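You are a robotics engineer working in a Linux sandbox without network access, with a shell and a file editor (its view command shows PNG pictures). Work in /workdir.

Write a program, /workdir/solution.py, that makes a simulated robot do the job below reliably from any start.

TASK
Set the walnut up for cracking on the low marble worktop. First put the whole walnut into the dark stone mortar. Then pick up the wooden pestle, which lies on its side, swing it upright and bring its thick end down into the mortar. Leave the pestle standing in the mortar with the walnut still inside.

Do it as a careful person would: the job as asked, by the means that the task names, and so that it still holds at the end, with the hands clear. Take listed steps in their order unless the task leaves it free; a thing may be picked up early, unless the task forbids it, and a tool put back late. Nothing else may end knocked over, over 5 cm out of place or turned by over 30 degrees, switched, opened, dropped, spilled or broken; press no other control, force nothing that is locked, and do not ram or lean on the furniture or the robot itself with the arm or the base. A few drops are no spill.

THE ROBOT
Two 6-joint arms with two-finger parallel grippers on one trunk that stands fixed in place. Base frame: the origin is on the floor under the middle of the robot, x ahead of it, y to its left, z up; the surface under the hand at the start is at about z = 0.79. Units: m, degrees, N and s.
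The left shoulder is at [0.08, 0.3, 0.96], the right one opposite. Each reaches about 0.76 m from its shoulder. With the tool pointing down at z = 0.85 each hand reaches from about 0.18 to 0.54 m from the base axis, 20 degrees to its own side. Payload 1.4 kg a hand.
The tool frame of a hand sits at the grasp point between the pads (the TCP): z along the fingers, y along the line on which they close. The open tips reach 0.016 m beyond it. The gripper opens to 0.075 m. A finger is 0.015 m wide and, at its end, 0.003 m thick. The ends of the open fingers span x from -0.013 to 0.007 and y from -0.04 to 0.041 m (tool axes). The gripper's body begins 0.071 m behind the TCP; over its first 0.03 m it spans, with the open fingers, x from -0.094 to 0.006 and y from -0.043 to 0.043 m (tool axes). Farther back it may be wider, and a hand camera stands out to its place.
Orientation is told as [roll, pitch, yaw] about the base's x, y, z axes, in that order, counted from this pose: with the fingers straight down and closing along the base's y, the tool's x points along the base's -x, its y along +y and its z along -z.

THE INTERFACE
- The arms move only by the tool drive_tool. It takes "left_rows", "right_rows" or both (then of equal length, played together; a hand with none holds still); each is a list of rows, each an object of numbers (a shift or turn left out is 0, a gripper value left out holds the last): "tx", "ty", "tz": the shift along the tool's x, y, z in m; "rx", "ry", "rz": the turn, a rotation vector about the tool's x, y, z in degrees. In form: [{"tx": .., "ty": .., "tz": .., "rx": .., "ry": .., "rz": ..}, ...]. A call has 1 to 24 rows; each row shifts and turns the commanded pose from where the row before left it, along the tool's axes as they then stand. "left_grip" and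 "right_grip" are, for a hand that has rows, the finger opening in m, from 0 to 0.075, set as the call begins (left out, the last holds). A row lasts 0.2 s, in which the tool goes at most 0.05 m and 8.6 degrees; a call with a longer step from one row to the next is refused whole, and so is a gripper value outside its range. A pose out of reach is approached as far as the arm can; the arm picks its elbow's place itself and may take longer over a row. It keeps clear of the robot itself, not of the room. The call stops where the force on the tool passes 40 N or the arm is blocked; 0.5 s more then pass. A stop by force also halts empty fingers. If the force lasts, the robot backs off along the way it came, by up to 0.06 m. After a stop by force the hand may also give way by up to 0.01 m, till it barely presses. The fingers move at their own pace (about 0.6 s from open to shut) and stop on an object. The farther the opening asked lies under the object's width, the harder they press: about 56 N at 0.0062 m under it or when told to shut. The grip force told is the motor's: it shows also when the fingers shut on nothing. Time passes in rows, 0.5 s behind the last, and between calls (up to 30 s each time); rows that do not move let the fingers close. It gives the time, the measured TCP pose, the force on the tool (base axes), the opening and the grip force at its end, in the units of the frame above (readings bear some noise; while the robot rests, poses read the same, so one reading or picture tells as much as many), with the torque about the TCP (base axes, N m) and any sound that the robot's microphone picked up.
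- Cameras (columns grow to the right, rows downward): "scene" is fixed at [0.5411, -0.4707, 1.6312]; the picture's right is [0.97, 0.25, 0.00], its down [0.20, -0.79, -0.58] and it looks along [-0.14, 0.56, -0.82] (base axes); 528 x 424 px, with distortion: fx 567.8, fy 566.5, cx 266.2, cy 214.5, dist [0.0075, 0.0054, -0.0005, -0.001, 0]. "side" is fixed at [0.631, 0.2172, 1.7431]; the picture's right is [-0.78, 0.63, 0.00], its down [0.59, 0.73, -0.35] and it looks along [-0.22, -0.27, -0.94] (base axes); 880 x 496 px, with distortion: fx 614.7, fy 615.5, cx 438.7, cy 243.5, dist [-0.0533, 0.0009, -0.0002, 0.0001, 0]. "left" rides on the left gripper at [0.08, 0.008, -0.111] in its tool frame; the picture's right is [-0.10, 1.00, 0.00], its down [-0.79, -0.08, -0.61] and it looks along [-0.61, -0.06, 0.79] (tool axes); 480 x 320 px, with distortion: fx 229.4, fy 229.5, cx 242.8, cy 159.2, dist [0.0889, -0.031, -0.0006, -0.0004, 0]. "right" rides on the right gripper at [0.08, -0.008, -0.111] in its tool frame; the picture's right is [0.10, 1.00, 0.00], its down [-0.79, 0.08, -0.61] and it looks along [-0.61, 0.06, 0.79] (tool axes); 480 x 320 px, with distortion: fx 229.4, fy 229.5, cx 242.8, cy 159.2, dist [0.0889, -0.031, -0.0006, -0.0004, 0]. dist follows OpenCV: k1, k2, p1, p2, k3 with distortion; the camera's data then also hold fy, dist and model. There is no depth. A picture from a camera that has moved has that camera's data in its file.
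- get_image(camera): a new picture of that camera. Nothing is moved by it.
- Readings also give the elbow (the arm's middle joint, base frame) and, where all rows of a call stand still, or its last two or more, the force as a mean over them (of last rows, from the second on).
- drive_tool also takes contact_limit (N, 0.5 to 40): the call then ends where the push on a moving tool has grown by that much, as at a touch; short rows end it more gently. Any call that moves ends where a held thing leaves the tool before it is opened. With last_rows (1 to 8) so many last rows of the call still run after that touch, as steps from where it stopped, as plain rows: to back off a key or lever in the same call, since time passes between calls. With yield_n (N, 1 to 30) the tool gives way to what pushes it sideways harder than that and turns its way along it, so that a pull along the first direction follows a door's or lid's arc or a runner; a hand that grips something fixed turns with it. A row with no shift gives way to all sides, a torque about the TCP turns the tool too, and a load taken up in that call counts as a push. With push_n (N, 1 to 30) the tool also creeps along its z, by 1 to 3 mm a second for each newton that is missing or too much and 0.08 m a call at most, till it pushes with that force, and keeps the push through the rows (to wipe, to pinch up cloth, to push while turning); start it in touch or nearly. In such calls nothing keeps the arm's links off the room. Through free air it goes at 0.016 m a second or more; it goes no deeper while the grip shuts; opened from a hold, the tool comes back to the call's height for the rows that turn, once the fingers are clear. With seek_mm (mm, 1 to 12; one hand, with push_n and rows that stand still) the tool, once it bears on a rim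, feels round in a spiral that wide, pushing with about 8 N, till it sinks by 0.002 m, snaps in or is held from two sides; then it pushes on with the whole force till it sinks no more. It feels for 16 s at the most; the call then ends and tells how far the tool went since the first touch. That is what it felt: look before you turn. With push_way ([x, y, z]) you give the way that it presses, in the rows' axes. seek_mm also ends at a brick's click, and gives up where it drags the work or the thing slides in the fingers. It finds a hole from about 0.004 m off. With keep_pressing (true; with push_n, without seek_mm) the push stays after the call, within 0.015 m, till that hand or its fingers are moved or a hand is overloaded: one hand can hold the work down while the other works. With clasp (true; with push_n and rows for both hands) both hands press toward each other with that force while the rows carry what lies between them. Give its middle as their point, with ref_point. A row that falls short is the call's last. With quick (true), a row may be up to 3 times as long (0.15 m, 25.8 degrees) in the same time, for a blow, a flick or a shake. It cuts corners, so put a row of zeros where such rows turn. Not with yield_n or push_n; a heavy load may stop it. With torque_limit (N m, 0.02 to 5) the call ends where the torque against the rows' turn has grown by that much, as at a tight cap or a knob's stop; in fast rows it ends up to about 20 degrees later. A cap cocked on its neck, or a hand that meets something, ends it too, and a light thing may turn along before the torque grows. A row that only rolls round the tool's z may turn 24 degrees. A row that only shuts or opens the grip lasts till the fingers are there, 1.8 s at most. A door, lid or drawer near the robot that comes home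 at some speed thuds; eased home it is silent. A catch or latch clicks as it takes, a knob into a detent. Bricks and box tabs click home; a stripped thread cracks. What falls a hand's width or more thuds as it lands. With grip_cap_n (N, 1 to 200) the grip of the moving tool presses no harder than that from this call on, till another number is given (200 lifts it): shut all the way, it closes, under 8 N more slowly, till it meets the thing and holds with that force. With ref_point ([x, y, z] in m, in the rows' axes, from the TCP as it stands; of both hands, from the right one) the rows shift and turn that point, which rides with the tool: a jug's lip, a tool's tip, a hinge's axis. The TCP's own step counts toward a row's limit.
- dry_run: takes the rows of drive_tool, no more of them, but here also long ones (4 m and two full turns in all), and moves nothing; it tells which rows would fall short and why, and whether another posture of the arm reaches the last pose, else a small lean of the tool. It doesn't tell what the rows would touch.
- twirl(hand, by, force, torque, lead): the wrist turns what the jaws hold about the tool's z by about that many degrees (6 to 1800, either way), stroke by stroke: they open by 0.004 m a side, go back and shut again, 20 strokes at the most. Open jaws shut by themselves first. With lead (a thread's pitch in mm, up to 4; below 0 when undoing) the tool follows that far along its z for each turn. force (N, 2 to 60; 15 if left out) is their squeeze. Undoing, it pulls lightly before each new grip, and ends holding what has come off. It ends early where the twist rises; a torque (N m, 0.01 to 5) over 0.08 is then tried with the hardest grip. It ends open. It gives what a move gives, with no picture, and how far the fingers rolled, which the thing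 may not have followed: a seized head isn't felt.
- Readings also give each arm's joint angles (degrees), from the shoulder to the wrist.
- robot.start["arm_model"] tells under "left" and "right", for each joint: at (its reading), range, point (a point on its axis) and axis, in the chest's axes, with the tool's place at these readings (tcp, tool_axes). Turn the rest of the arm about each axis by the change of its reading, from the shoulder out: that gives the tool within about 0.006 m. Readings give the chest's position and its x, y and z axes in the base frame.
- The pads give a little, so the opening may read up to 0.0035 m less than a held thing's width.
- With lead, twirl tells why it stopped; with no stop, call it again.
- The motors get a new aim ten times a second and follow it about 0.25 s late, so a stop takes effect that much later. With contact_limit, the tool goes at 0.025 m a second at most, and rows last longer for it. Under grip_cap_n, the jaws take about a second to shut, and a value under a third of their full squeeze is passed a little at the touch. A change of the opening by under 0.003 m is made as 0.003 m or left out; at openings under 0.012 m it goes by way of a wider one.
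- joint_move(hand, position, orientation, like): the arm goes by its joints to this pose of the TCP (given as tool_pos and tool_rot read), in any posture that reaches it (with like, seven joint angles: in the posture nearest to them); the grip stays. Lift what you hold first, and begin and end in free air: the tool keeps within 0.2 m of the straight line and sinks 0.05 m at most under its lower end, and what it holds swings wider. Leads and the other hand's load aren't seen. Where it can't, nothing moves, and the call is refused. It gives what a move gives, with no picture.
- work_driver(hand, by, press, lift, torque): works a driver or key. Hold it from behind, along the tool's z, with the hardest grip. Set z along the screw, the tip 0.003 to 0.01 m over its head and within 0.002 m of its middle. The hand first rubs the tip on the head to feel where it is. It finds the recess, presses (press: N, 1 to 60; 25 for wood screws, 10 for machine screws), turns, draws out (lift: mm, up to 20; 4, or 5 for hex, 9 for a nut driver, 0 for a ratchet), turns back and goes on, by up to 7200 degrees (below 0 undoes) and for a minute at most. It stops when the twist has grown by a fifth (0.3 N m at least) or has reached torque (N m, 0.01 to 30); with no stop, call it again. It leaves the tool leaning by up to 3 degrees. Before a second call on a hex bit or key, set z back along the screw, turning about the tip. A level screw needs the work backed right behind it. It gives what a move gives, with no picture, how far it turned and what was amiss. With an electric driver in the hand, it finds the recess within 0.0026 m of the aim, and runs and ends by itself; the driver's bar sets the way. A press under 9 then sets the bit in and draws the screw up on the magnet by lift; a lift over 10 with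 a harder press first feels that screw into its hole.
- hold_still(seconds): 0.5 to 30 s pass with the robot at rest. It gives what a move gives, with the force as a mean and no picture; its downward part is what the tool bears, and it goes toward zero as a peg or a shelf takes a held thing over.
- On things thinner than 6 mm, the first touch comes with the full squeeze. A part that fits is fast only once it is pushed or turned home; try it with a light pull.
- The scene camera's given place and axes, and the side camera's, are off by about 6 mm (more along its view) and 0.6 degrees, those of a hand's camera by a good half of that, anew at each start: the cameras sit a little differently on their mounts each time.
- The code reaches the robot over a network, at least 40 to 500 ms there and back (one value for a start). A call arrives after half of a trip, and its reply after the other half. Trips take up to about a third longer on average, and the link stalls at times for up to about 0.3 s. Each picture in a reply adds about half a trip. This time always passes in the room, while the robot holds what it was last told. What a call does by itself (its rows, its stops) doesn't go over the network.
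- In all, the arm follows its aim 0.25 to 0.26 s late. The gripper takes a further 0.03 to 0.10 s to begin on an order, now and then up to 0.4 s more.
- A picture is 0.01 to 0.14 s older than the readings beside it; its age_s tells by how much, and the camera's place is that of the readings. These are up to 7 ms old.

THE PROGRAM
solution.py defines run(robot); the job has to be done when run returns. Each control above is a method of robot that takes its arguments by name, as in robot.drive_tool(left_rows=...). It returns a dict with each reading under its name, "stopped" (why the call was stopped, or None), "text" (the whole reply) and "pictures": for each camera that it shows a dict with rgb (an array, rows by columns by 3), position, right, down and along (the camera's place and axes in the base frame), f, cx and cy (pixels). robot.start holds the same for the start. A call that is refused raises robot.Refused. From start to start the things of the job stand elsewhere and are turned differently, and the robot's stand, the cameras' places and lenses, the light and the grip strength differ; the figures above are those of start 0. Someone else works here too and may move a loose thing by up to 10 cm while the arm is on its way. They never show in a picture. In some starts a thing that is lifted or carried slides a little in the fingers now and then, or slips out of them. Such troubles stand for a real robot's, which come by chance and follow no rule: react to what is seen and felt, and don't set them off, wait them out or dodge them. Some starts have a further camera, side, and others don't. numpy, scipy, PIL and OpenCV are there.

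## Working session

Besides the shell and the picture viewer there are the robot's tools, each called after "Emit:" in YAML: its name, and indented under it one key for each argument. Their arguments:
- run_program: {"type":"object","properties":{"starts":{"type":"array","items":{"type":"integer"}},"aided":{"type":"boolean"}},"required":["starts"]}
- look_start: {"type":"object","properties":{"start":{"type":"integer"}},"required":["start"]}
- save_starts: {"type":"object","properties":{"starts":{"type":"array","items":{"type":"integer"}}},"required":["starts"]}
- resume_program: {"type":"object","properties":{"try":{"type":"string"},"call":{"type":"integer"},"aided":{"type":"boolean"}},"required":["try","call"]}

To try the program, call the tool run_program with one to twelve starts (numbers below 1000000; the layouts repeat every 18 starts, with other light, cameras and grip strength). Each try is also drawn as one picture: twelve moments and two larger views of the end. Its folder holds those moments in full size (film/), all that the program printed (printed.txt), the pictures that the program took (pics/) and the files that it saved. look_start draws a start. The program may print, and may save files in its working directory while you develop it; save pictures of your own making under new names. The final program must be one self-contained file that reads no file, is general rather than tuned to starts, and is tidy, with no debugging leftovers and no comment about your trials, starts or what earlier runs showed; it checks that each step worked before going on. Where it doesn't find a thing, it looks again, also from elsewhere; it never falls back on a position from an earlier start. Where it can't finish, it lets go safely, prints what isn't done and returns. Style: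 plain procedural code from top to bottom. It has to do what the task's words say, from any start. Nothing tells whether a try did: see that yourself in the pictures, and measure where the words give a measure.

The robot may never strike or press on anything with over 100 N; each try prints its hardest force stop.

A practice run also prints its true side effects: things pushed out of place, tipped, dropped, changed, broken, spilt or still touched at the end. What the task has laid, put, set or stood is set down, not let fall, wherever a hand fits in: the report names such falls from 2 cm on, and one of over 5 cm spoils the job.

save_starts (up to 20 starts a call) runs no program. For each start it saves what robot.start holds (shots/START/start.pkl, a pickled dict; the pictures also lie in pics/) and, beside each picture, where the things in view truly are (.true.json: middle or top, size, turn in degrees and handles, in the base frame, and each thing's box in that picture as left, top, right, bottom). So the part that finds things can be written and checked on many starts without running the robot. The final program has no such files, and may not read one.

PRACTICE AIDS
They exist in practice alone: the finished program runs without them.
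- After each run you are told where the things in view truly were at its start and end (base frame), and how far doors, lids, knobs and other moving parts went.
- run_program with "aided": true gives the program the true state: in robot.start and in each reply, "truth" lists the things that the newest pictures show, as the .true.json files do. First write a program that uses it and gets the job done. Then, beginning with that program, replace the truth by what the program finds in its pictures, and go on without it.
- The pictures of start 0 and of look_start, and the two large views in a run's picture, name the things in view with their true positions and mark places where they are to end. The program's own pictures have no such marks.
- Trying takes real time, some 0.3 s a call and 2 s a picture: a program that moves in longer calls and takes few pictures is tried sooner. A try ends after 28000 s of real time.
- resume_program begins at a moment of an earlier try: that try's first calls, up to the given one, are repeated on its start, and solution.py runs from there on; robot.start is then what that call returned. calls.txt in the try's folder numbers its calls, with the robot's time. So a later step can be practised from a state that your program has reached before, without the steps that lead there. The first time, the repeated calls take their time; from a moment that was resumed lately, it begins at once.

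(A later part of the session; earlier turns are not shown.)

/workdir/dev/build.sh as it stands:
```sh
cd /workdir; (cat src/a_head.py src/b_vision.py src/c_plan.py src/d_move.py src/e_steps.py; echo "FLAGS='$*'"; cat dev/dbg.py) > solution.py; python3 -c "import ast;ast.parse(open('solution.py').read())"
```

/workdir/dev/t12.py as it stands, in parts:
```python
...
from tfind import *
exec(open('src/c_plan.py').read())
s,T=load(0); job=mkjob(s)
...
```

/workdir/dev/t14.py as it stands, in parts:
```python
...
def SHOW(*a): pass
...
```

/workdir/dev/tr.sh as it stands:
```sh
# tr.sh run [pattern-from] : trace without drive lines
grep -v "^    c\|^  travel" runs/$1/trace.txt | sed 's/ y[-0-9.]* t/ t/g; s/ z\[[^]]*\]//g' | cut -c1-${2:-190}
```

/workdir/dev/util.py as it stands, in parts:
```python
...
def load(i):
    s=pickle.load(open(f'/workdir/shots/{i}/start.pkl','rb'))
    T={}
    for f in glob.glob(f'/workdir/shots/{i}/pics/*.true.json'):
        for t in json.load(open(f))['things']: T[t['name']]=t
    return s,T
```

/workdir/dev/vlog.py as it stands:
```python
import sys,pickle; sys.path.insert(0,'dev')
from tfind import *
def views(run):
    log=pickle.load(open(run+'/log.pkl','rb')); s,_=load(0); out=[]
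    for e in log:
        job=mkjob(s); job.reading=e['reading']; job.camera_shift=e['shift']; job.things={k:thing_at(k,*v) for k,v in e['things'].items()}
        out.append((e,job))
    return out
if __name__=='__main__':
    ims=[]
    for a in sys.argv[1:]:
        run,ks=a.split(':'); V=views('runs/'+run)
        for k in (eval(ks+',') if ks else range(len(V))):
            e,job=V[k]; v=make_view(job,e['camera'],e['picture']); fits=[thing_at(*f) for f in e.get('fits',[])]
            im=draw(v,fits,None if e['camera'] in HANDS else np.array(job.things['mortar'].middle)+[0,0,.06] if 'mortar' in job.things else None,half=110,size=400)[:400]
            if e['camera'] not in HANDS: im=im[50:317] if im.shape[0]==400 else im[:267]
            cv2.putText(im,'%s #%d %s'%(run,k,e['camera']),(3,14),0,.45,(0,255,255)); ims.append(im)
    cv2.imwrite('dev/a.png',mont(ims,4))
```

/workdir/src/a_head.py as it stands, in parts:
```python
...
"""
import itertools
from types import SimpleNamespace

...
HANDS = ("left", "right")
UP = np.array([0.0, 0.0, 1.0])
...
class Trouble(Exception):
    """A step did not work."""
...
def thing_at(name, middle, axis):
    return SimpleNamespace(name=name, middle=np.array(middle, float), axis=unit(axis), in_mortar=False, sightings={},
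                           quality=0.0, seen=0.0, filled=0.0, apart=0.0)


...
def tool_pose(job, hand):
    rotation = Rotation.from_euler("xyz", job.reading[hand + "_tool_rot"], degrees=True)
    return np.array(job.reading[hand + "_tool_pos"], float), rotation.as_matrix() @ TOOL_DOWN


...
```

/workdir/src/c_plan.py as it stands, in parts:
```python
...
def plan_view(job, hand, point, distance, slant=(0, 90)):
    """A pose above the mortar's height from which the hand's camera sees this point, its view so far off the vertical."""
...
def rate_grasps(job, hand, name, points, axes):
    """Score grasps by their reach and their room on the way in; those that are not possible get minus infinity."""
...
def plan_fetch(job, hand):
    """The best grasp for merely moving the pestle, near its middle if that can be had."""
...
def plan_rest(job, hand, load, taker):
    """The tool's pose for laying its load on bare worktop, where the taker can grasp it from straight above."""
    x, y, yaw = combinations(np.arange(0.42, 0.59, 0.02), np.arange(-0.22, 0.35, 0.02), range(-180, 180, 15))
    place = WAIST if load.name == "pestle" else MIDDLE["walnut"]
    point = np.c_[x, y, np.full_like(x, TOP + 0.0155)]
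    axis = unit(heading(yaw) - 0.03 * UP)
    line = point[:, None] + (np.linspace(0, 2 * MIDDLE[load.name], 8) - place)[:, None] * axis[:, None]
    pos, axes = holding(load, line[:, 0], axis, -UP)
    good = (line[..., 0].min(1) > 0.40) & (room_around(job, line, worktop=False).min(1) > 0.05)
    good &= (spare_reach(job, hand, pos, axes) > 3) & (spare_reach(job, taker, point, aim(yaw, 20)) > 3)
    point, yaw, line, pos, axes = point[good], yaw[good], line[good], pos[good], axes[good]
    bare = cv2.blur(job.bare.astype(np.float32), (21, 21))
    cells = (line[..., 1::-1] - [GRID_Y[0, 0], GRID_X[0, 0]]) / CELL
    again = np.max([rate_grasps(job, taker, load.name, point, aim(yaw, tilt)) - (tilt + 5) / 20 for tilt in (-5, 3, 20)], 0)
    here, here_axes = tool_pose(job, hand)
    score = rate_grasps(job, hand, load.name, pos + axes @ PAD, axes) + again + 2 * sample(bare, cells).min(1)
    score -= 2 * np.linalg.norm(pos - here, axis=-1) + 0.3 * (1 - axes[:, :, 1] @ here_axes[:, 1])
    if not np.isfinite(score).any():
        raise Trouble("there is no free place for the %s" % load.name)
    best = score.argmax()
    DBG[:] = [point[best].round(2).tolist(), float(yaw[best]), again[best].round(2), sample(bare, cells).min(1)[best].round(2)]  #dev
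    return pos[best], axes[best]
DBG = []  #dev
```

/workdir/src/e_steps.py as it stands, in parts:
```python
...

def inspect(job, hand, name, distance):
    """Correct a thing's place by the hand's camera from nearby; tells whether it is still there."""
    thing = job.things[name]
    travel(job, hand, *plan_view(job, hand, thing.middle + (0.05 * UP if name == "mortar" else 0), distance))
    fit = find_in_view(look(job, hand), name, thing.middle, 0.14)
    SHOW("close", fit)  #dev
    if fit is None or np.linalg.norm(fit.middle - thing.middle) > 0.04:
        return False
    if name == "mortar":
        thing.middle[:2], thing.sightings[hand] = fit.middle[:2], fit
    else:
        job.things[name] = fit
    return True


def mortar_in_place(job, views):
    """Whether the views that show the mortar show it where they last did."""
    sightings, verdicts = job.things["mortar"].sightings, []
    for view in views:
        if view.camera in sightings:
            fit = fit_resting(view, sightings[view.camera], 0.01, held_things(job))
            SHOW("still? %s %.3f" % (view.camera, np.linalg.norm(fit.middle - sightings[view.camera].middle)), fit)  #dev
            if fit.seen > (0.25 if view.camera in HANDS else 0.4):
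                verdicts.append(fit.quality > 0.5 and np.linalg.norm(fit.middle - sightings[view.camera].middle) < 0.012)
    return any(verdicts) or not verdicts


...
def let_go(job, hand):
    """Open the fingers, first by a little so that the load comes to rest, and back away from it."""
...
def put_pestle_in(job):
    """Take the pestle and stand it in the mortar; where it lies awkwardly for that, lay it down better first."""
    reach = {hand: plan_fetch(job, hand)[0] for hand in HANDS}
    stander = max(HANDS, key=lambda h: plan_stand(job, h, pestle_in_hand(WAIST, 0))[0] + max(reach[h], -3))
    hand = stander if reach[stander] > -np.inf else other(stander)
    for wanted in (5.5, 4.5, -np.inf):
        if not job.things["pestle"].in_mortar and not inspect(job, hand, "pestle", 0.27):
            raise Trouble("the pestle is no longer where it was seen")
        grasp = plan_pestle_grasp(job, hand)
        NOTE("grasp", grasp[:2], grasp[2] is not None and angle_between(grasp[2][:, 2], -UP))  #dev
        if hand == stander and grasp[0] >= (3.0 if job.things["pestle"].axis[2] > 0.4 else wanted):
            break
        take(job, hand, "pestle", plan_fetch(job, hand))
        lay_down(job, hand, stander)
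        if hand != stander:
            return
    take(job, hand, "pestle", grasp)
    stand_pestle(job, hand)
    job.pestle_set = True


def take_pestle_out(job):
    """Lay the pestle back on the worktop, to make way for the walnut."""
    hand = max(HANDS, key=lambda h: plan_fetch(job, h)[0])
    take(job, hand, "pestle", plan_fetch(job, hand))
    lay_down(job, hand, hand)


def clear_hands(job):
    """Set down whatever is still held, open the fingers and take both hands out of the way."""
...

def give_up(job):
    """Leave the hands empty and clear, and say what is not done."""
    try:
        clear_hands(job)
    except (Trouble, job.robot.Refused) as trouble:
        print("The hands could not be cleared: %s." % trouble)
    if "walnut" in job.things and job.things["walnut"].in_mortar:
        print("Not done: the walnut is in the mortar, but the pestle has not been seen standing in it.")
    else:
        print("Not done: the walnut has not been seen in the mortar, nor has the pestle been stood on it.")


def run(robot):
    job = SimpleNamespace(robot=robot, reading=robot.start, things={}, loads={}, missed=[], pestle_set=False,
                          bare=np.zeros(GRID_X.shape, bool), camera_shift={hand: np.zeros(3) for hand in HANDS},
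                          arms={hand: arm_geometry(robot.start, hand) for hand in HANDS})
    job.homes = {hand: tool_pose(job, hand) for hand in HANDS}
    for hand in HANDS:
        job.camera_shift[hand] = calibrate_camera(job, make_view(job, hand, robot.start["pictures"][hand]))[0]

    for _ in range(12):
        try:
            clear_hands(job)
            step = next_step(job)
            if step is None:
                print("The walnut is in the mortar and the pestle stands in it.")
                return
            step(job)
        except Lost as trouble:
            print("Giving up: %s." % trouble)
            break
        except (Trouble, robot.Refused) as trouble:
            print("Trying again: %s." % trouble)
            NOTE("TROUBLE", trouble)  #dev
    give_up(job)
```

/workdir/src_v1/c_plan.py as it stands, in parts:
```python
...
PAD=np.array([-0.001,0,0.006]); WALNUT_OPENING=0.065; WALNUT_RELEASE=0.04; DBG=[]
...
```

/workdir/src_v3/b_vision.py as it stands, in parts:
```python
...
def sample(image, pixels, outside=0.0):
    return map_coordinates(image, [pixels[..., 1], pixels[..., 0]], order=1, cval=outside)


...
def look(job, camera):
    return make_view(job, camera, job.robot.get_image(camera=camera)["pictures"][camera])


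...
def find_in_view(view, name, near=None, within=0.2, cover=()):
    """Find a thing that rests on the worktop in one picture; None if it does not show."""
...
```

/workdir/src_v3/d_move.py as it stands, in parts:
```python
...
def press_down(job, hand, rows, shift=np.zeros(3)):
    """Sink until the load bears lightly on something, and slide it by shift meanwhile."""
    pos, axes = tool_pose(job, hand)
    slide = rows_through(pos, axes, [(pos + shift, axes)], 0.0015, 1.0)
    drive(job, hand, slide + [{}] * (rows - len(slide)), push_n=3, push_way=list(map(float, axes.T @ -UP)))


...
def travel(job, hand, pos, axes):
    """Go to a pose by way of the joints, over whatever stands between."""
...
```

```bash
cd /workdir; echo == 40009; sh dev/tr.sh 015_start40009 175 | awk '/DROPPED pestle/{n++} n>=1' | grep -v "^loose\|^still" | head -18 | cut -c1-150; echo == 40008; sh dev/tr.sh 015_start40008 175 | awk '/DROPPED pestle/{n++} n>=1' | grep "TRUE\|TROUBLE\|located True\|^grasp\|^target\|^rest" | cut -c1-150; for r in 40003 40005 40010 40011 40012 40013; do sh dev/tr.sh 015_start$r 175 | grep -A2 "DROPPED pestle" | grep TRUE | cut -c1-140; done
```

```text
== 40009
TROUBLE DROPPED pestle [0.5831, 0.0716, 1.0013] [-43.7, -34.2, 40.0] 0.0
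TROUBLE the pestle slipped out of the left hand
TRUE survey #35 mortar [0.616, -0.156, 0.848] t0 | walnut [0.624, -0.143, 0.834] t90 | pestle [0.676, 0.059, 0.807] t92 |
scene #35 mortar [ 0.6184 -0.1636  0.8491] [-0.  0.  1.] q 0.91 seen 1.00 fill 0.96 apart 0.91 strain 1.5 vs truth [ 2. -8.  1.]
located False #35 mortar [ 0.6184 -0.1636  0.848 ] [0. 0. 1.] q 0.00 vs truth [ 2. -8.  0.]
scene #35 pestle [0.6786 0.0499 0.8058] [ 0.96  0.28 -0.03] q 0.96 seen 1.00 fill 0.78 apart 0.79 strain 0.2 vs truth [ 3. -9. -1.]
located False #35 pestle [0.6786 0.0499 0.8065] [ 0.96  0.28 -0.03] q 0.00 vs truth [ 3. -9. -1.]
from hand #36 mortar [ 0.6156 -0.154   0.8497] [ 0.01 -0.04  1.  ] q 0.96 seen 0.85 fill 0.89 apart 1.00 strain 1.5 vs truth [-0.  2.  2.]
inside [ 0.012  0.009 -0.012] 0.75 0.82
located True #37 walnut [ 0.6304 -0.1546  0.836 ] [1. 0. 0.] q 0.00 vs truth [  6. -12.   2.]
close #38 pestle [0.6799 0.0506 0.8029] [ 0.97  0.26 -0.03] q 0.92 seen 0.99 fill 0.81 apart 1.00 strain 0.6 vs truth [ 4. -8. -4.]
grasp (-inf, None) False
follow #40 pestle [0.6888 0.057  0.8032] [ 0.96  0.27 -0.01] q 0.45 seen 1.00 fill 0.68 apart 0.84 strain 0.5 vs truth [13. -2. -4.]
follow #41 pestle [0.6928 0.0641 0.8025] [ 0.95  0.3  -0.04] q 0.44 seen 0.98 fill 0.81 apart 0.71 strain 0.7 vs truth [17.  5. -5.]
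follow #42 pestle [0.6747 0.0554 0.8068] [ 0.97  0.22 -0.06] q 0.83 seen 0.80 fill 0.71 apart 0.86 strain 1.5 vs truth [-1. -4. -0.]
follow #43 pestle [0.6748 0.0549 0.8075] [ 0.97  0.23 -0.06] q 0.88 seen 0.59 fill 0.68 apart 0.87 strain 0.4 vs truth [-1. -4.  1.]
target [0.6429 0.0475 0.8123] [0.6494 0.0476 0.8081]
[((0.98), 1), ((0.07), 16), ((0.08), 30)]
== 40008
TROUBLE DROPPED pestle [0.7129, -0.0351, 1.0794] [164.4, -86.3, 166.2] 0.0
TROUBLE the pestle slipped out of the left hand
TRUE survey #35 mortar [0.7, -0.043, 0.848] t0 | walnut [0.712, -0.06, 0.837] t31 | pestle [0.733, -0.045, 0.902] t40 |
located True #35 pestle [ 0.7159 -0.061   0.9001] [0.66 0.   0.75] q 0.94 vs truth [-17. -16.  -2.]
located True #36 pestle [ 0.7157 -0.0525  0.9001] [ 0.65 -0.07  0.75] q 0.86 vs truth [-17.  -8.  -2.]
grasp ((2.5449304331667415), (0.14)) 84.29864349144773
target [ 0.7234 -0.0584  0.9121] [ 0.7281 -0.0631  0.9137]
TROUBLE the right hand missed the pestle
TRUE survey #38 mortar [0.689, -0.033, 0.848] t0 | walnut [0.7, -0.051, 0.837] t34 | pestle [0.722, -0.035, 0.901] t39 |
located True #38 pestle [ 0.7041 -0.0454  0.9001] [ 0.64 -0.14  0.75] q 0.93 vs truth [-18. -10.  -1.]
located True #39 pestle [ 0.7037 -0.0418  0.8973] [ 0.61 -0.06  0.79] q 0.88 vs truth [-18.  -7.  -4.]
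grasp ((5.083735251625379), (0.14)) 68.48845696092852
target [ 0.7244 -0.0472  0.9322] [ 0.7246 -0.0471  0.9315]
TROUBLE the right hand missed the pestle
TRUE survey #41 mortar [0.689, -0.033, 0.848] t0 | walnut [0.698, -0.051, 0.836] t40 | pestle [0.722, -0.026, 0.901] t39 |
located True #41 pestle [ 0.7053 -0.0439  0.8973] [0.6  0.13 0.79] q 0.94 vs truth [-17. -18.  -4.]
located True #42 pestle [ 0.7033 -0.0356  0.8973] [0.61 0.06 0.79] q 0.90 vs truth [-19. -10.  -4.]
grasp ((4.280648183864021), (0.14)) 64.44301958467375
target [ 0.7241 -0.0354  0.9325] [ 0.7246 -0.0352  0.9336]
TRUE first touch [0.002 0.027 0.003] #47 mortar [0.689, -0.033, 0.848] t0 | walnut [0.697, -0.051, 0.836] t45 | pestle [0.683, -0.014, 0.918] t3 |
TRUE leaned #48 mortar [0.689, -0.033, 0.848] t0 | walnut [0.697, -0.051, 0.836] t45 | pestle [0.679, 0.007, 0.915] t18 |
TRUE let go #49 mortar [0.689, -0.033, 0.848] t0 | walnut [0.697, -0.051, 0.836] t45 | pestle [0.679, 0.007, 0.915] t18 |
TRUE survey #50 mortar [0.689, -0.033, 0.848] t0 | walnut [0.697, -0.051, 0.836] t45 | pestle [0.679, 0.007, 0.915] t18 |
located True #51 pestle [0.6617 0.0051 0.9137] [-0.06  0.29  0.96] q 0.86 vs truth [-17.  -2.  -1.]
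TRUE survey #29 mortar [0.655, -0.034, 0.848] t0 | walnut [0.655, -0.056, 0.84] t77 | pestle [0.63, 0.001, 0.914] t21 |
TRUE survey #41 mortar [0.463, -0.109, 0.848] t0 | walnut [0.476, -0.091, 0.836] t90 | pestle [0.475, -0.078, 0.901] t39 |
TRUE survey #44 mortar [0.691, -0.006, 0.848] t0 | walnut [0.673, -0.002, 0.835] t95 | pestle [0.658, -0.014, 0.901] t39 |
TRUE survey #27 mortar [0.615, 0.023, 0.848] t0 | walnut [0.63, 0.032, 0.835] t48 | pestle [0.554, 0.202, 0.807] t92 |
TRUE survey #18 mortar [0.548, -0.171, 0.848] t0 | walnut [0.527, -0.173, 0.837] t32 | pestle [0.515, -0.167, 0.901] t39 |
TRUE survey #18 mortar [0.471, -0.015, 0.848] t0 | walnut [0.475, -0.016, 0.836] t0 | pestle [0.482, 0.193, 0.807] t92 |
```

```bash
cd /workdir && sh dev/tr.sh 015_start40009 175 | awk '/DROPPED pestle/{n++} n>=1' | grep -A3 "^held" | cut -c1-150 | head -4; cat > dev/t15.py <<'E'
import sys; sys.path.insert(0,'dev')
from vlog import *
src=open('src/c_plan.py').read().replace("    if not np.isfinite(score).any():","    print(good.sum(),np.isfinite(again).sum(),np.isfinite(rate_grasps(job, hand, load.name, pos + axes @ PAD, axes)).sum())\n    if not np.isfinite(score).any():")
exec(src)
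e,job=views('runs/015_start40009')[-1]; print(job.things.keys(),tool_pose(job,'left'))
hand='left'
ld=eval(sys.argv[1]); ld=thing_at('pestle',*ld)
for taker in HANDS:
    try: print(plan_rest(job,hand,ld,taker)[0],DBG)
    except Trouble as t: print(t)
E
```

```text
held #44 pestle [0.6717 0.0557 0.8279] [ 0.97  0.23 -0.06] q 0.98 seen 0.57 fill 0.77 apart 0.97 strain 0.6 vs truth [-2. -2.  2.]
load [-0.0178 -0.      0.0211] [-0.579 -0.     0.815] -> [-0.0169 -0.0004  0.0206] [-0.587  0.003  0.809]
TROUBLE there is no free place for the pestle
TROUBLE there is no free place for the pestle
```

```bash
cd /workdir && python3 dev/t15.py "([-0.0169,-0.0004,0.0206],[-0.587,0.003,0.809])"
```

```text
dict_keys(['mortar', 'walnut']) (array([0.6457, 0.0501, 0.8279]), array([[-0.61667187, -0.2236997 ,  0.75476768],
       [-0.1503284 ,  0.97459516,  0.16602904],
       [-0.77273357, -0.01107757, -0.63463384]]))
794 758 0
there is no free place for the pestle
137 51 0
there is no free place for the pestle
```

```bash
cd /workdir && cat > dev/rep.py <<'E'
def rep(p,*pairs):
    s=open(p).read()
    for a,b in pairs:
        assert s.count(a)==1,(p,a,s.count(a))
        s=s.replace(a,b)
    open(p,'w').write(s)
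E
python3 - <<'E'
import sys; sys.path.insert(0,'dev')
from rep import rep
rep('src/c_plan.py',
("    score = rate_grasps(job, hand, load.name, pos + axes @ PAD, axes) + again + 2 * sample(bare, cells).min(1)\n",
 "    score = rate_grasps(job, hand, load.name, pos + axes @ PAD + 0.012 * UP, axes) + again + 2 * sample(bare, cells).min(1)\n"))
s=open('src/e_steps.py').read()
old=s[s.index("def inspect(job"):s.index("def mortar_in_place")]
rep('src/e_steps.py',
(old,'''def inspect(job, hand, name, distance):
    """Correct a thing's place by the hand's camera from nearby; tells whether it is still there.

    What is in the mortar is corrected along with the mortar.
    """
    if job.things[name].in_mortar:
        name = "mortar"
    thing = job.things[name]
    travel(job, hand, *plan_view(job, hand, thing.middle + (0.05 * UP if name == "mortar" else 0), distance))
    fit = find_in_view(look(job, hand), name, thing.middle, 0.14)
    SHOW("close", fit)  #dev
    if fit is None or np.linalg.norm(fit.middle - thing.middle) > 0.04:
        return False
    if name == "mortar":
        shift, thing.sightings[hand] = (fit.middle - thing.middle) * [1, 1, 0], fit
        for moved in [thing] + [inside for inside in job.things.values() if inside.in_mortar]:
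            moved.middle = moved.middle + shift
    else:
        job.things[name] = fit
    return True


'''),
('''        if not job.things["pestle"].in_mortar and not inspect(job, hand, "pestle", 0.27):''','''        if not inspect(job, hand, "pestle", 0.27):'''),
('''    hand = max(HANDS, key=lambda h: plan_fetch(job, h)[0])
''','''    hand = max(HANDS, key=lambda h: plan_fetch(job, h)[0])
    if not inspect(job, hand, "pestle", 0.27):
        raise Trouble("the pestle is no longer where it was seen")
'''),
(s[s.index("def give_up(job):"):s.index("def run(robot):")],'''def give_up(job):
    """Leave the hands empty and clear, and say what is not done."""
    try:
        clear_hands(job)
    except (Trouble, job.robot.Refused) as trouble:
        print("Setting down where the hand is, for %s." % trouble)
        for hand in list(job.loads):
            with contextlib.suppress(Trouble, job.robot.Refused):
                for _ in range(3):
                    press_down(job, hand, 24)
                let_go(job, hand)
    if "walnut" in job.things and job.things["walnut"].in_mortar:
        print("Not done: the walnut is in the mortar, but the pestle has not been seen standing in it.")
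    else:
        print("Not done: the walnut has not been seen in the mortar, and the pestle has not been stood beside it.")


'''))
rep('src/a_head.py',("import itertools\n","import contextlib\nimport itertools\n"))
E
python3 dev/t15.py "([-0.0169,-0.0004,0.0206],[-0.587,0.003,0.809])"; sh dev/build.sh
```

```text
dict_keys(['mortar', 'walnut']) (array([0.6457, 0.0501, 0.8279]), array([[-0.61667187, -0.2236997 ,  0.75476768],
       [-0.1503284 ,  0.97459516,  0.16602904],
       [-0.77273357, -0.01107757, -0.63463384]]))
794 758 0
[0.47101946 0.13077696 0.8056342 ] [[0.5, 0.18, 0.81], 60.0, np.float64(3.08), np.float32(0.0)]
137 51 0
[ 0.42568639 -0.00470171  0.8056342 ] [[0.44, -0.06, 0.81], -75.0, np.float64(3.08), np.float32(0.0)]
```

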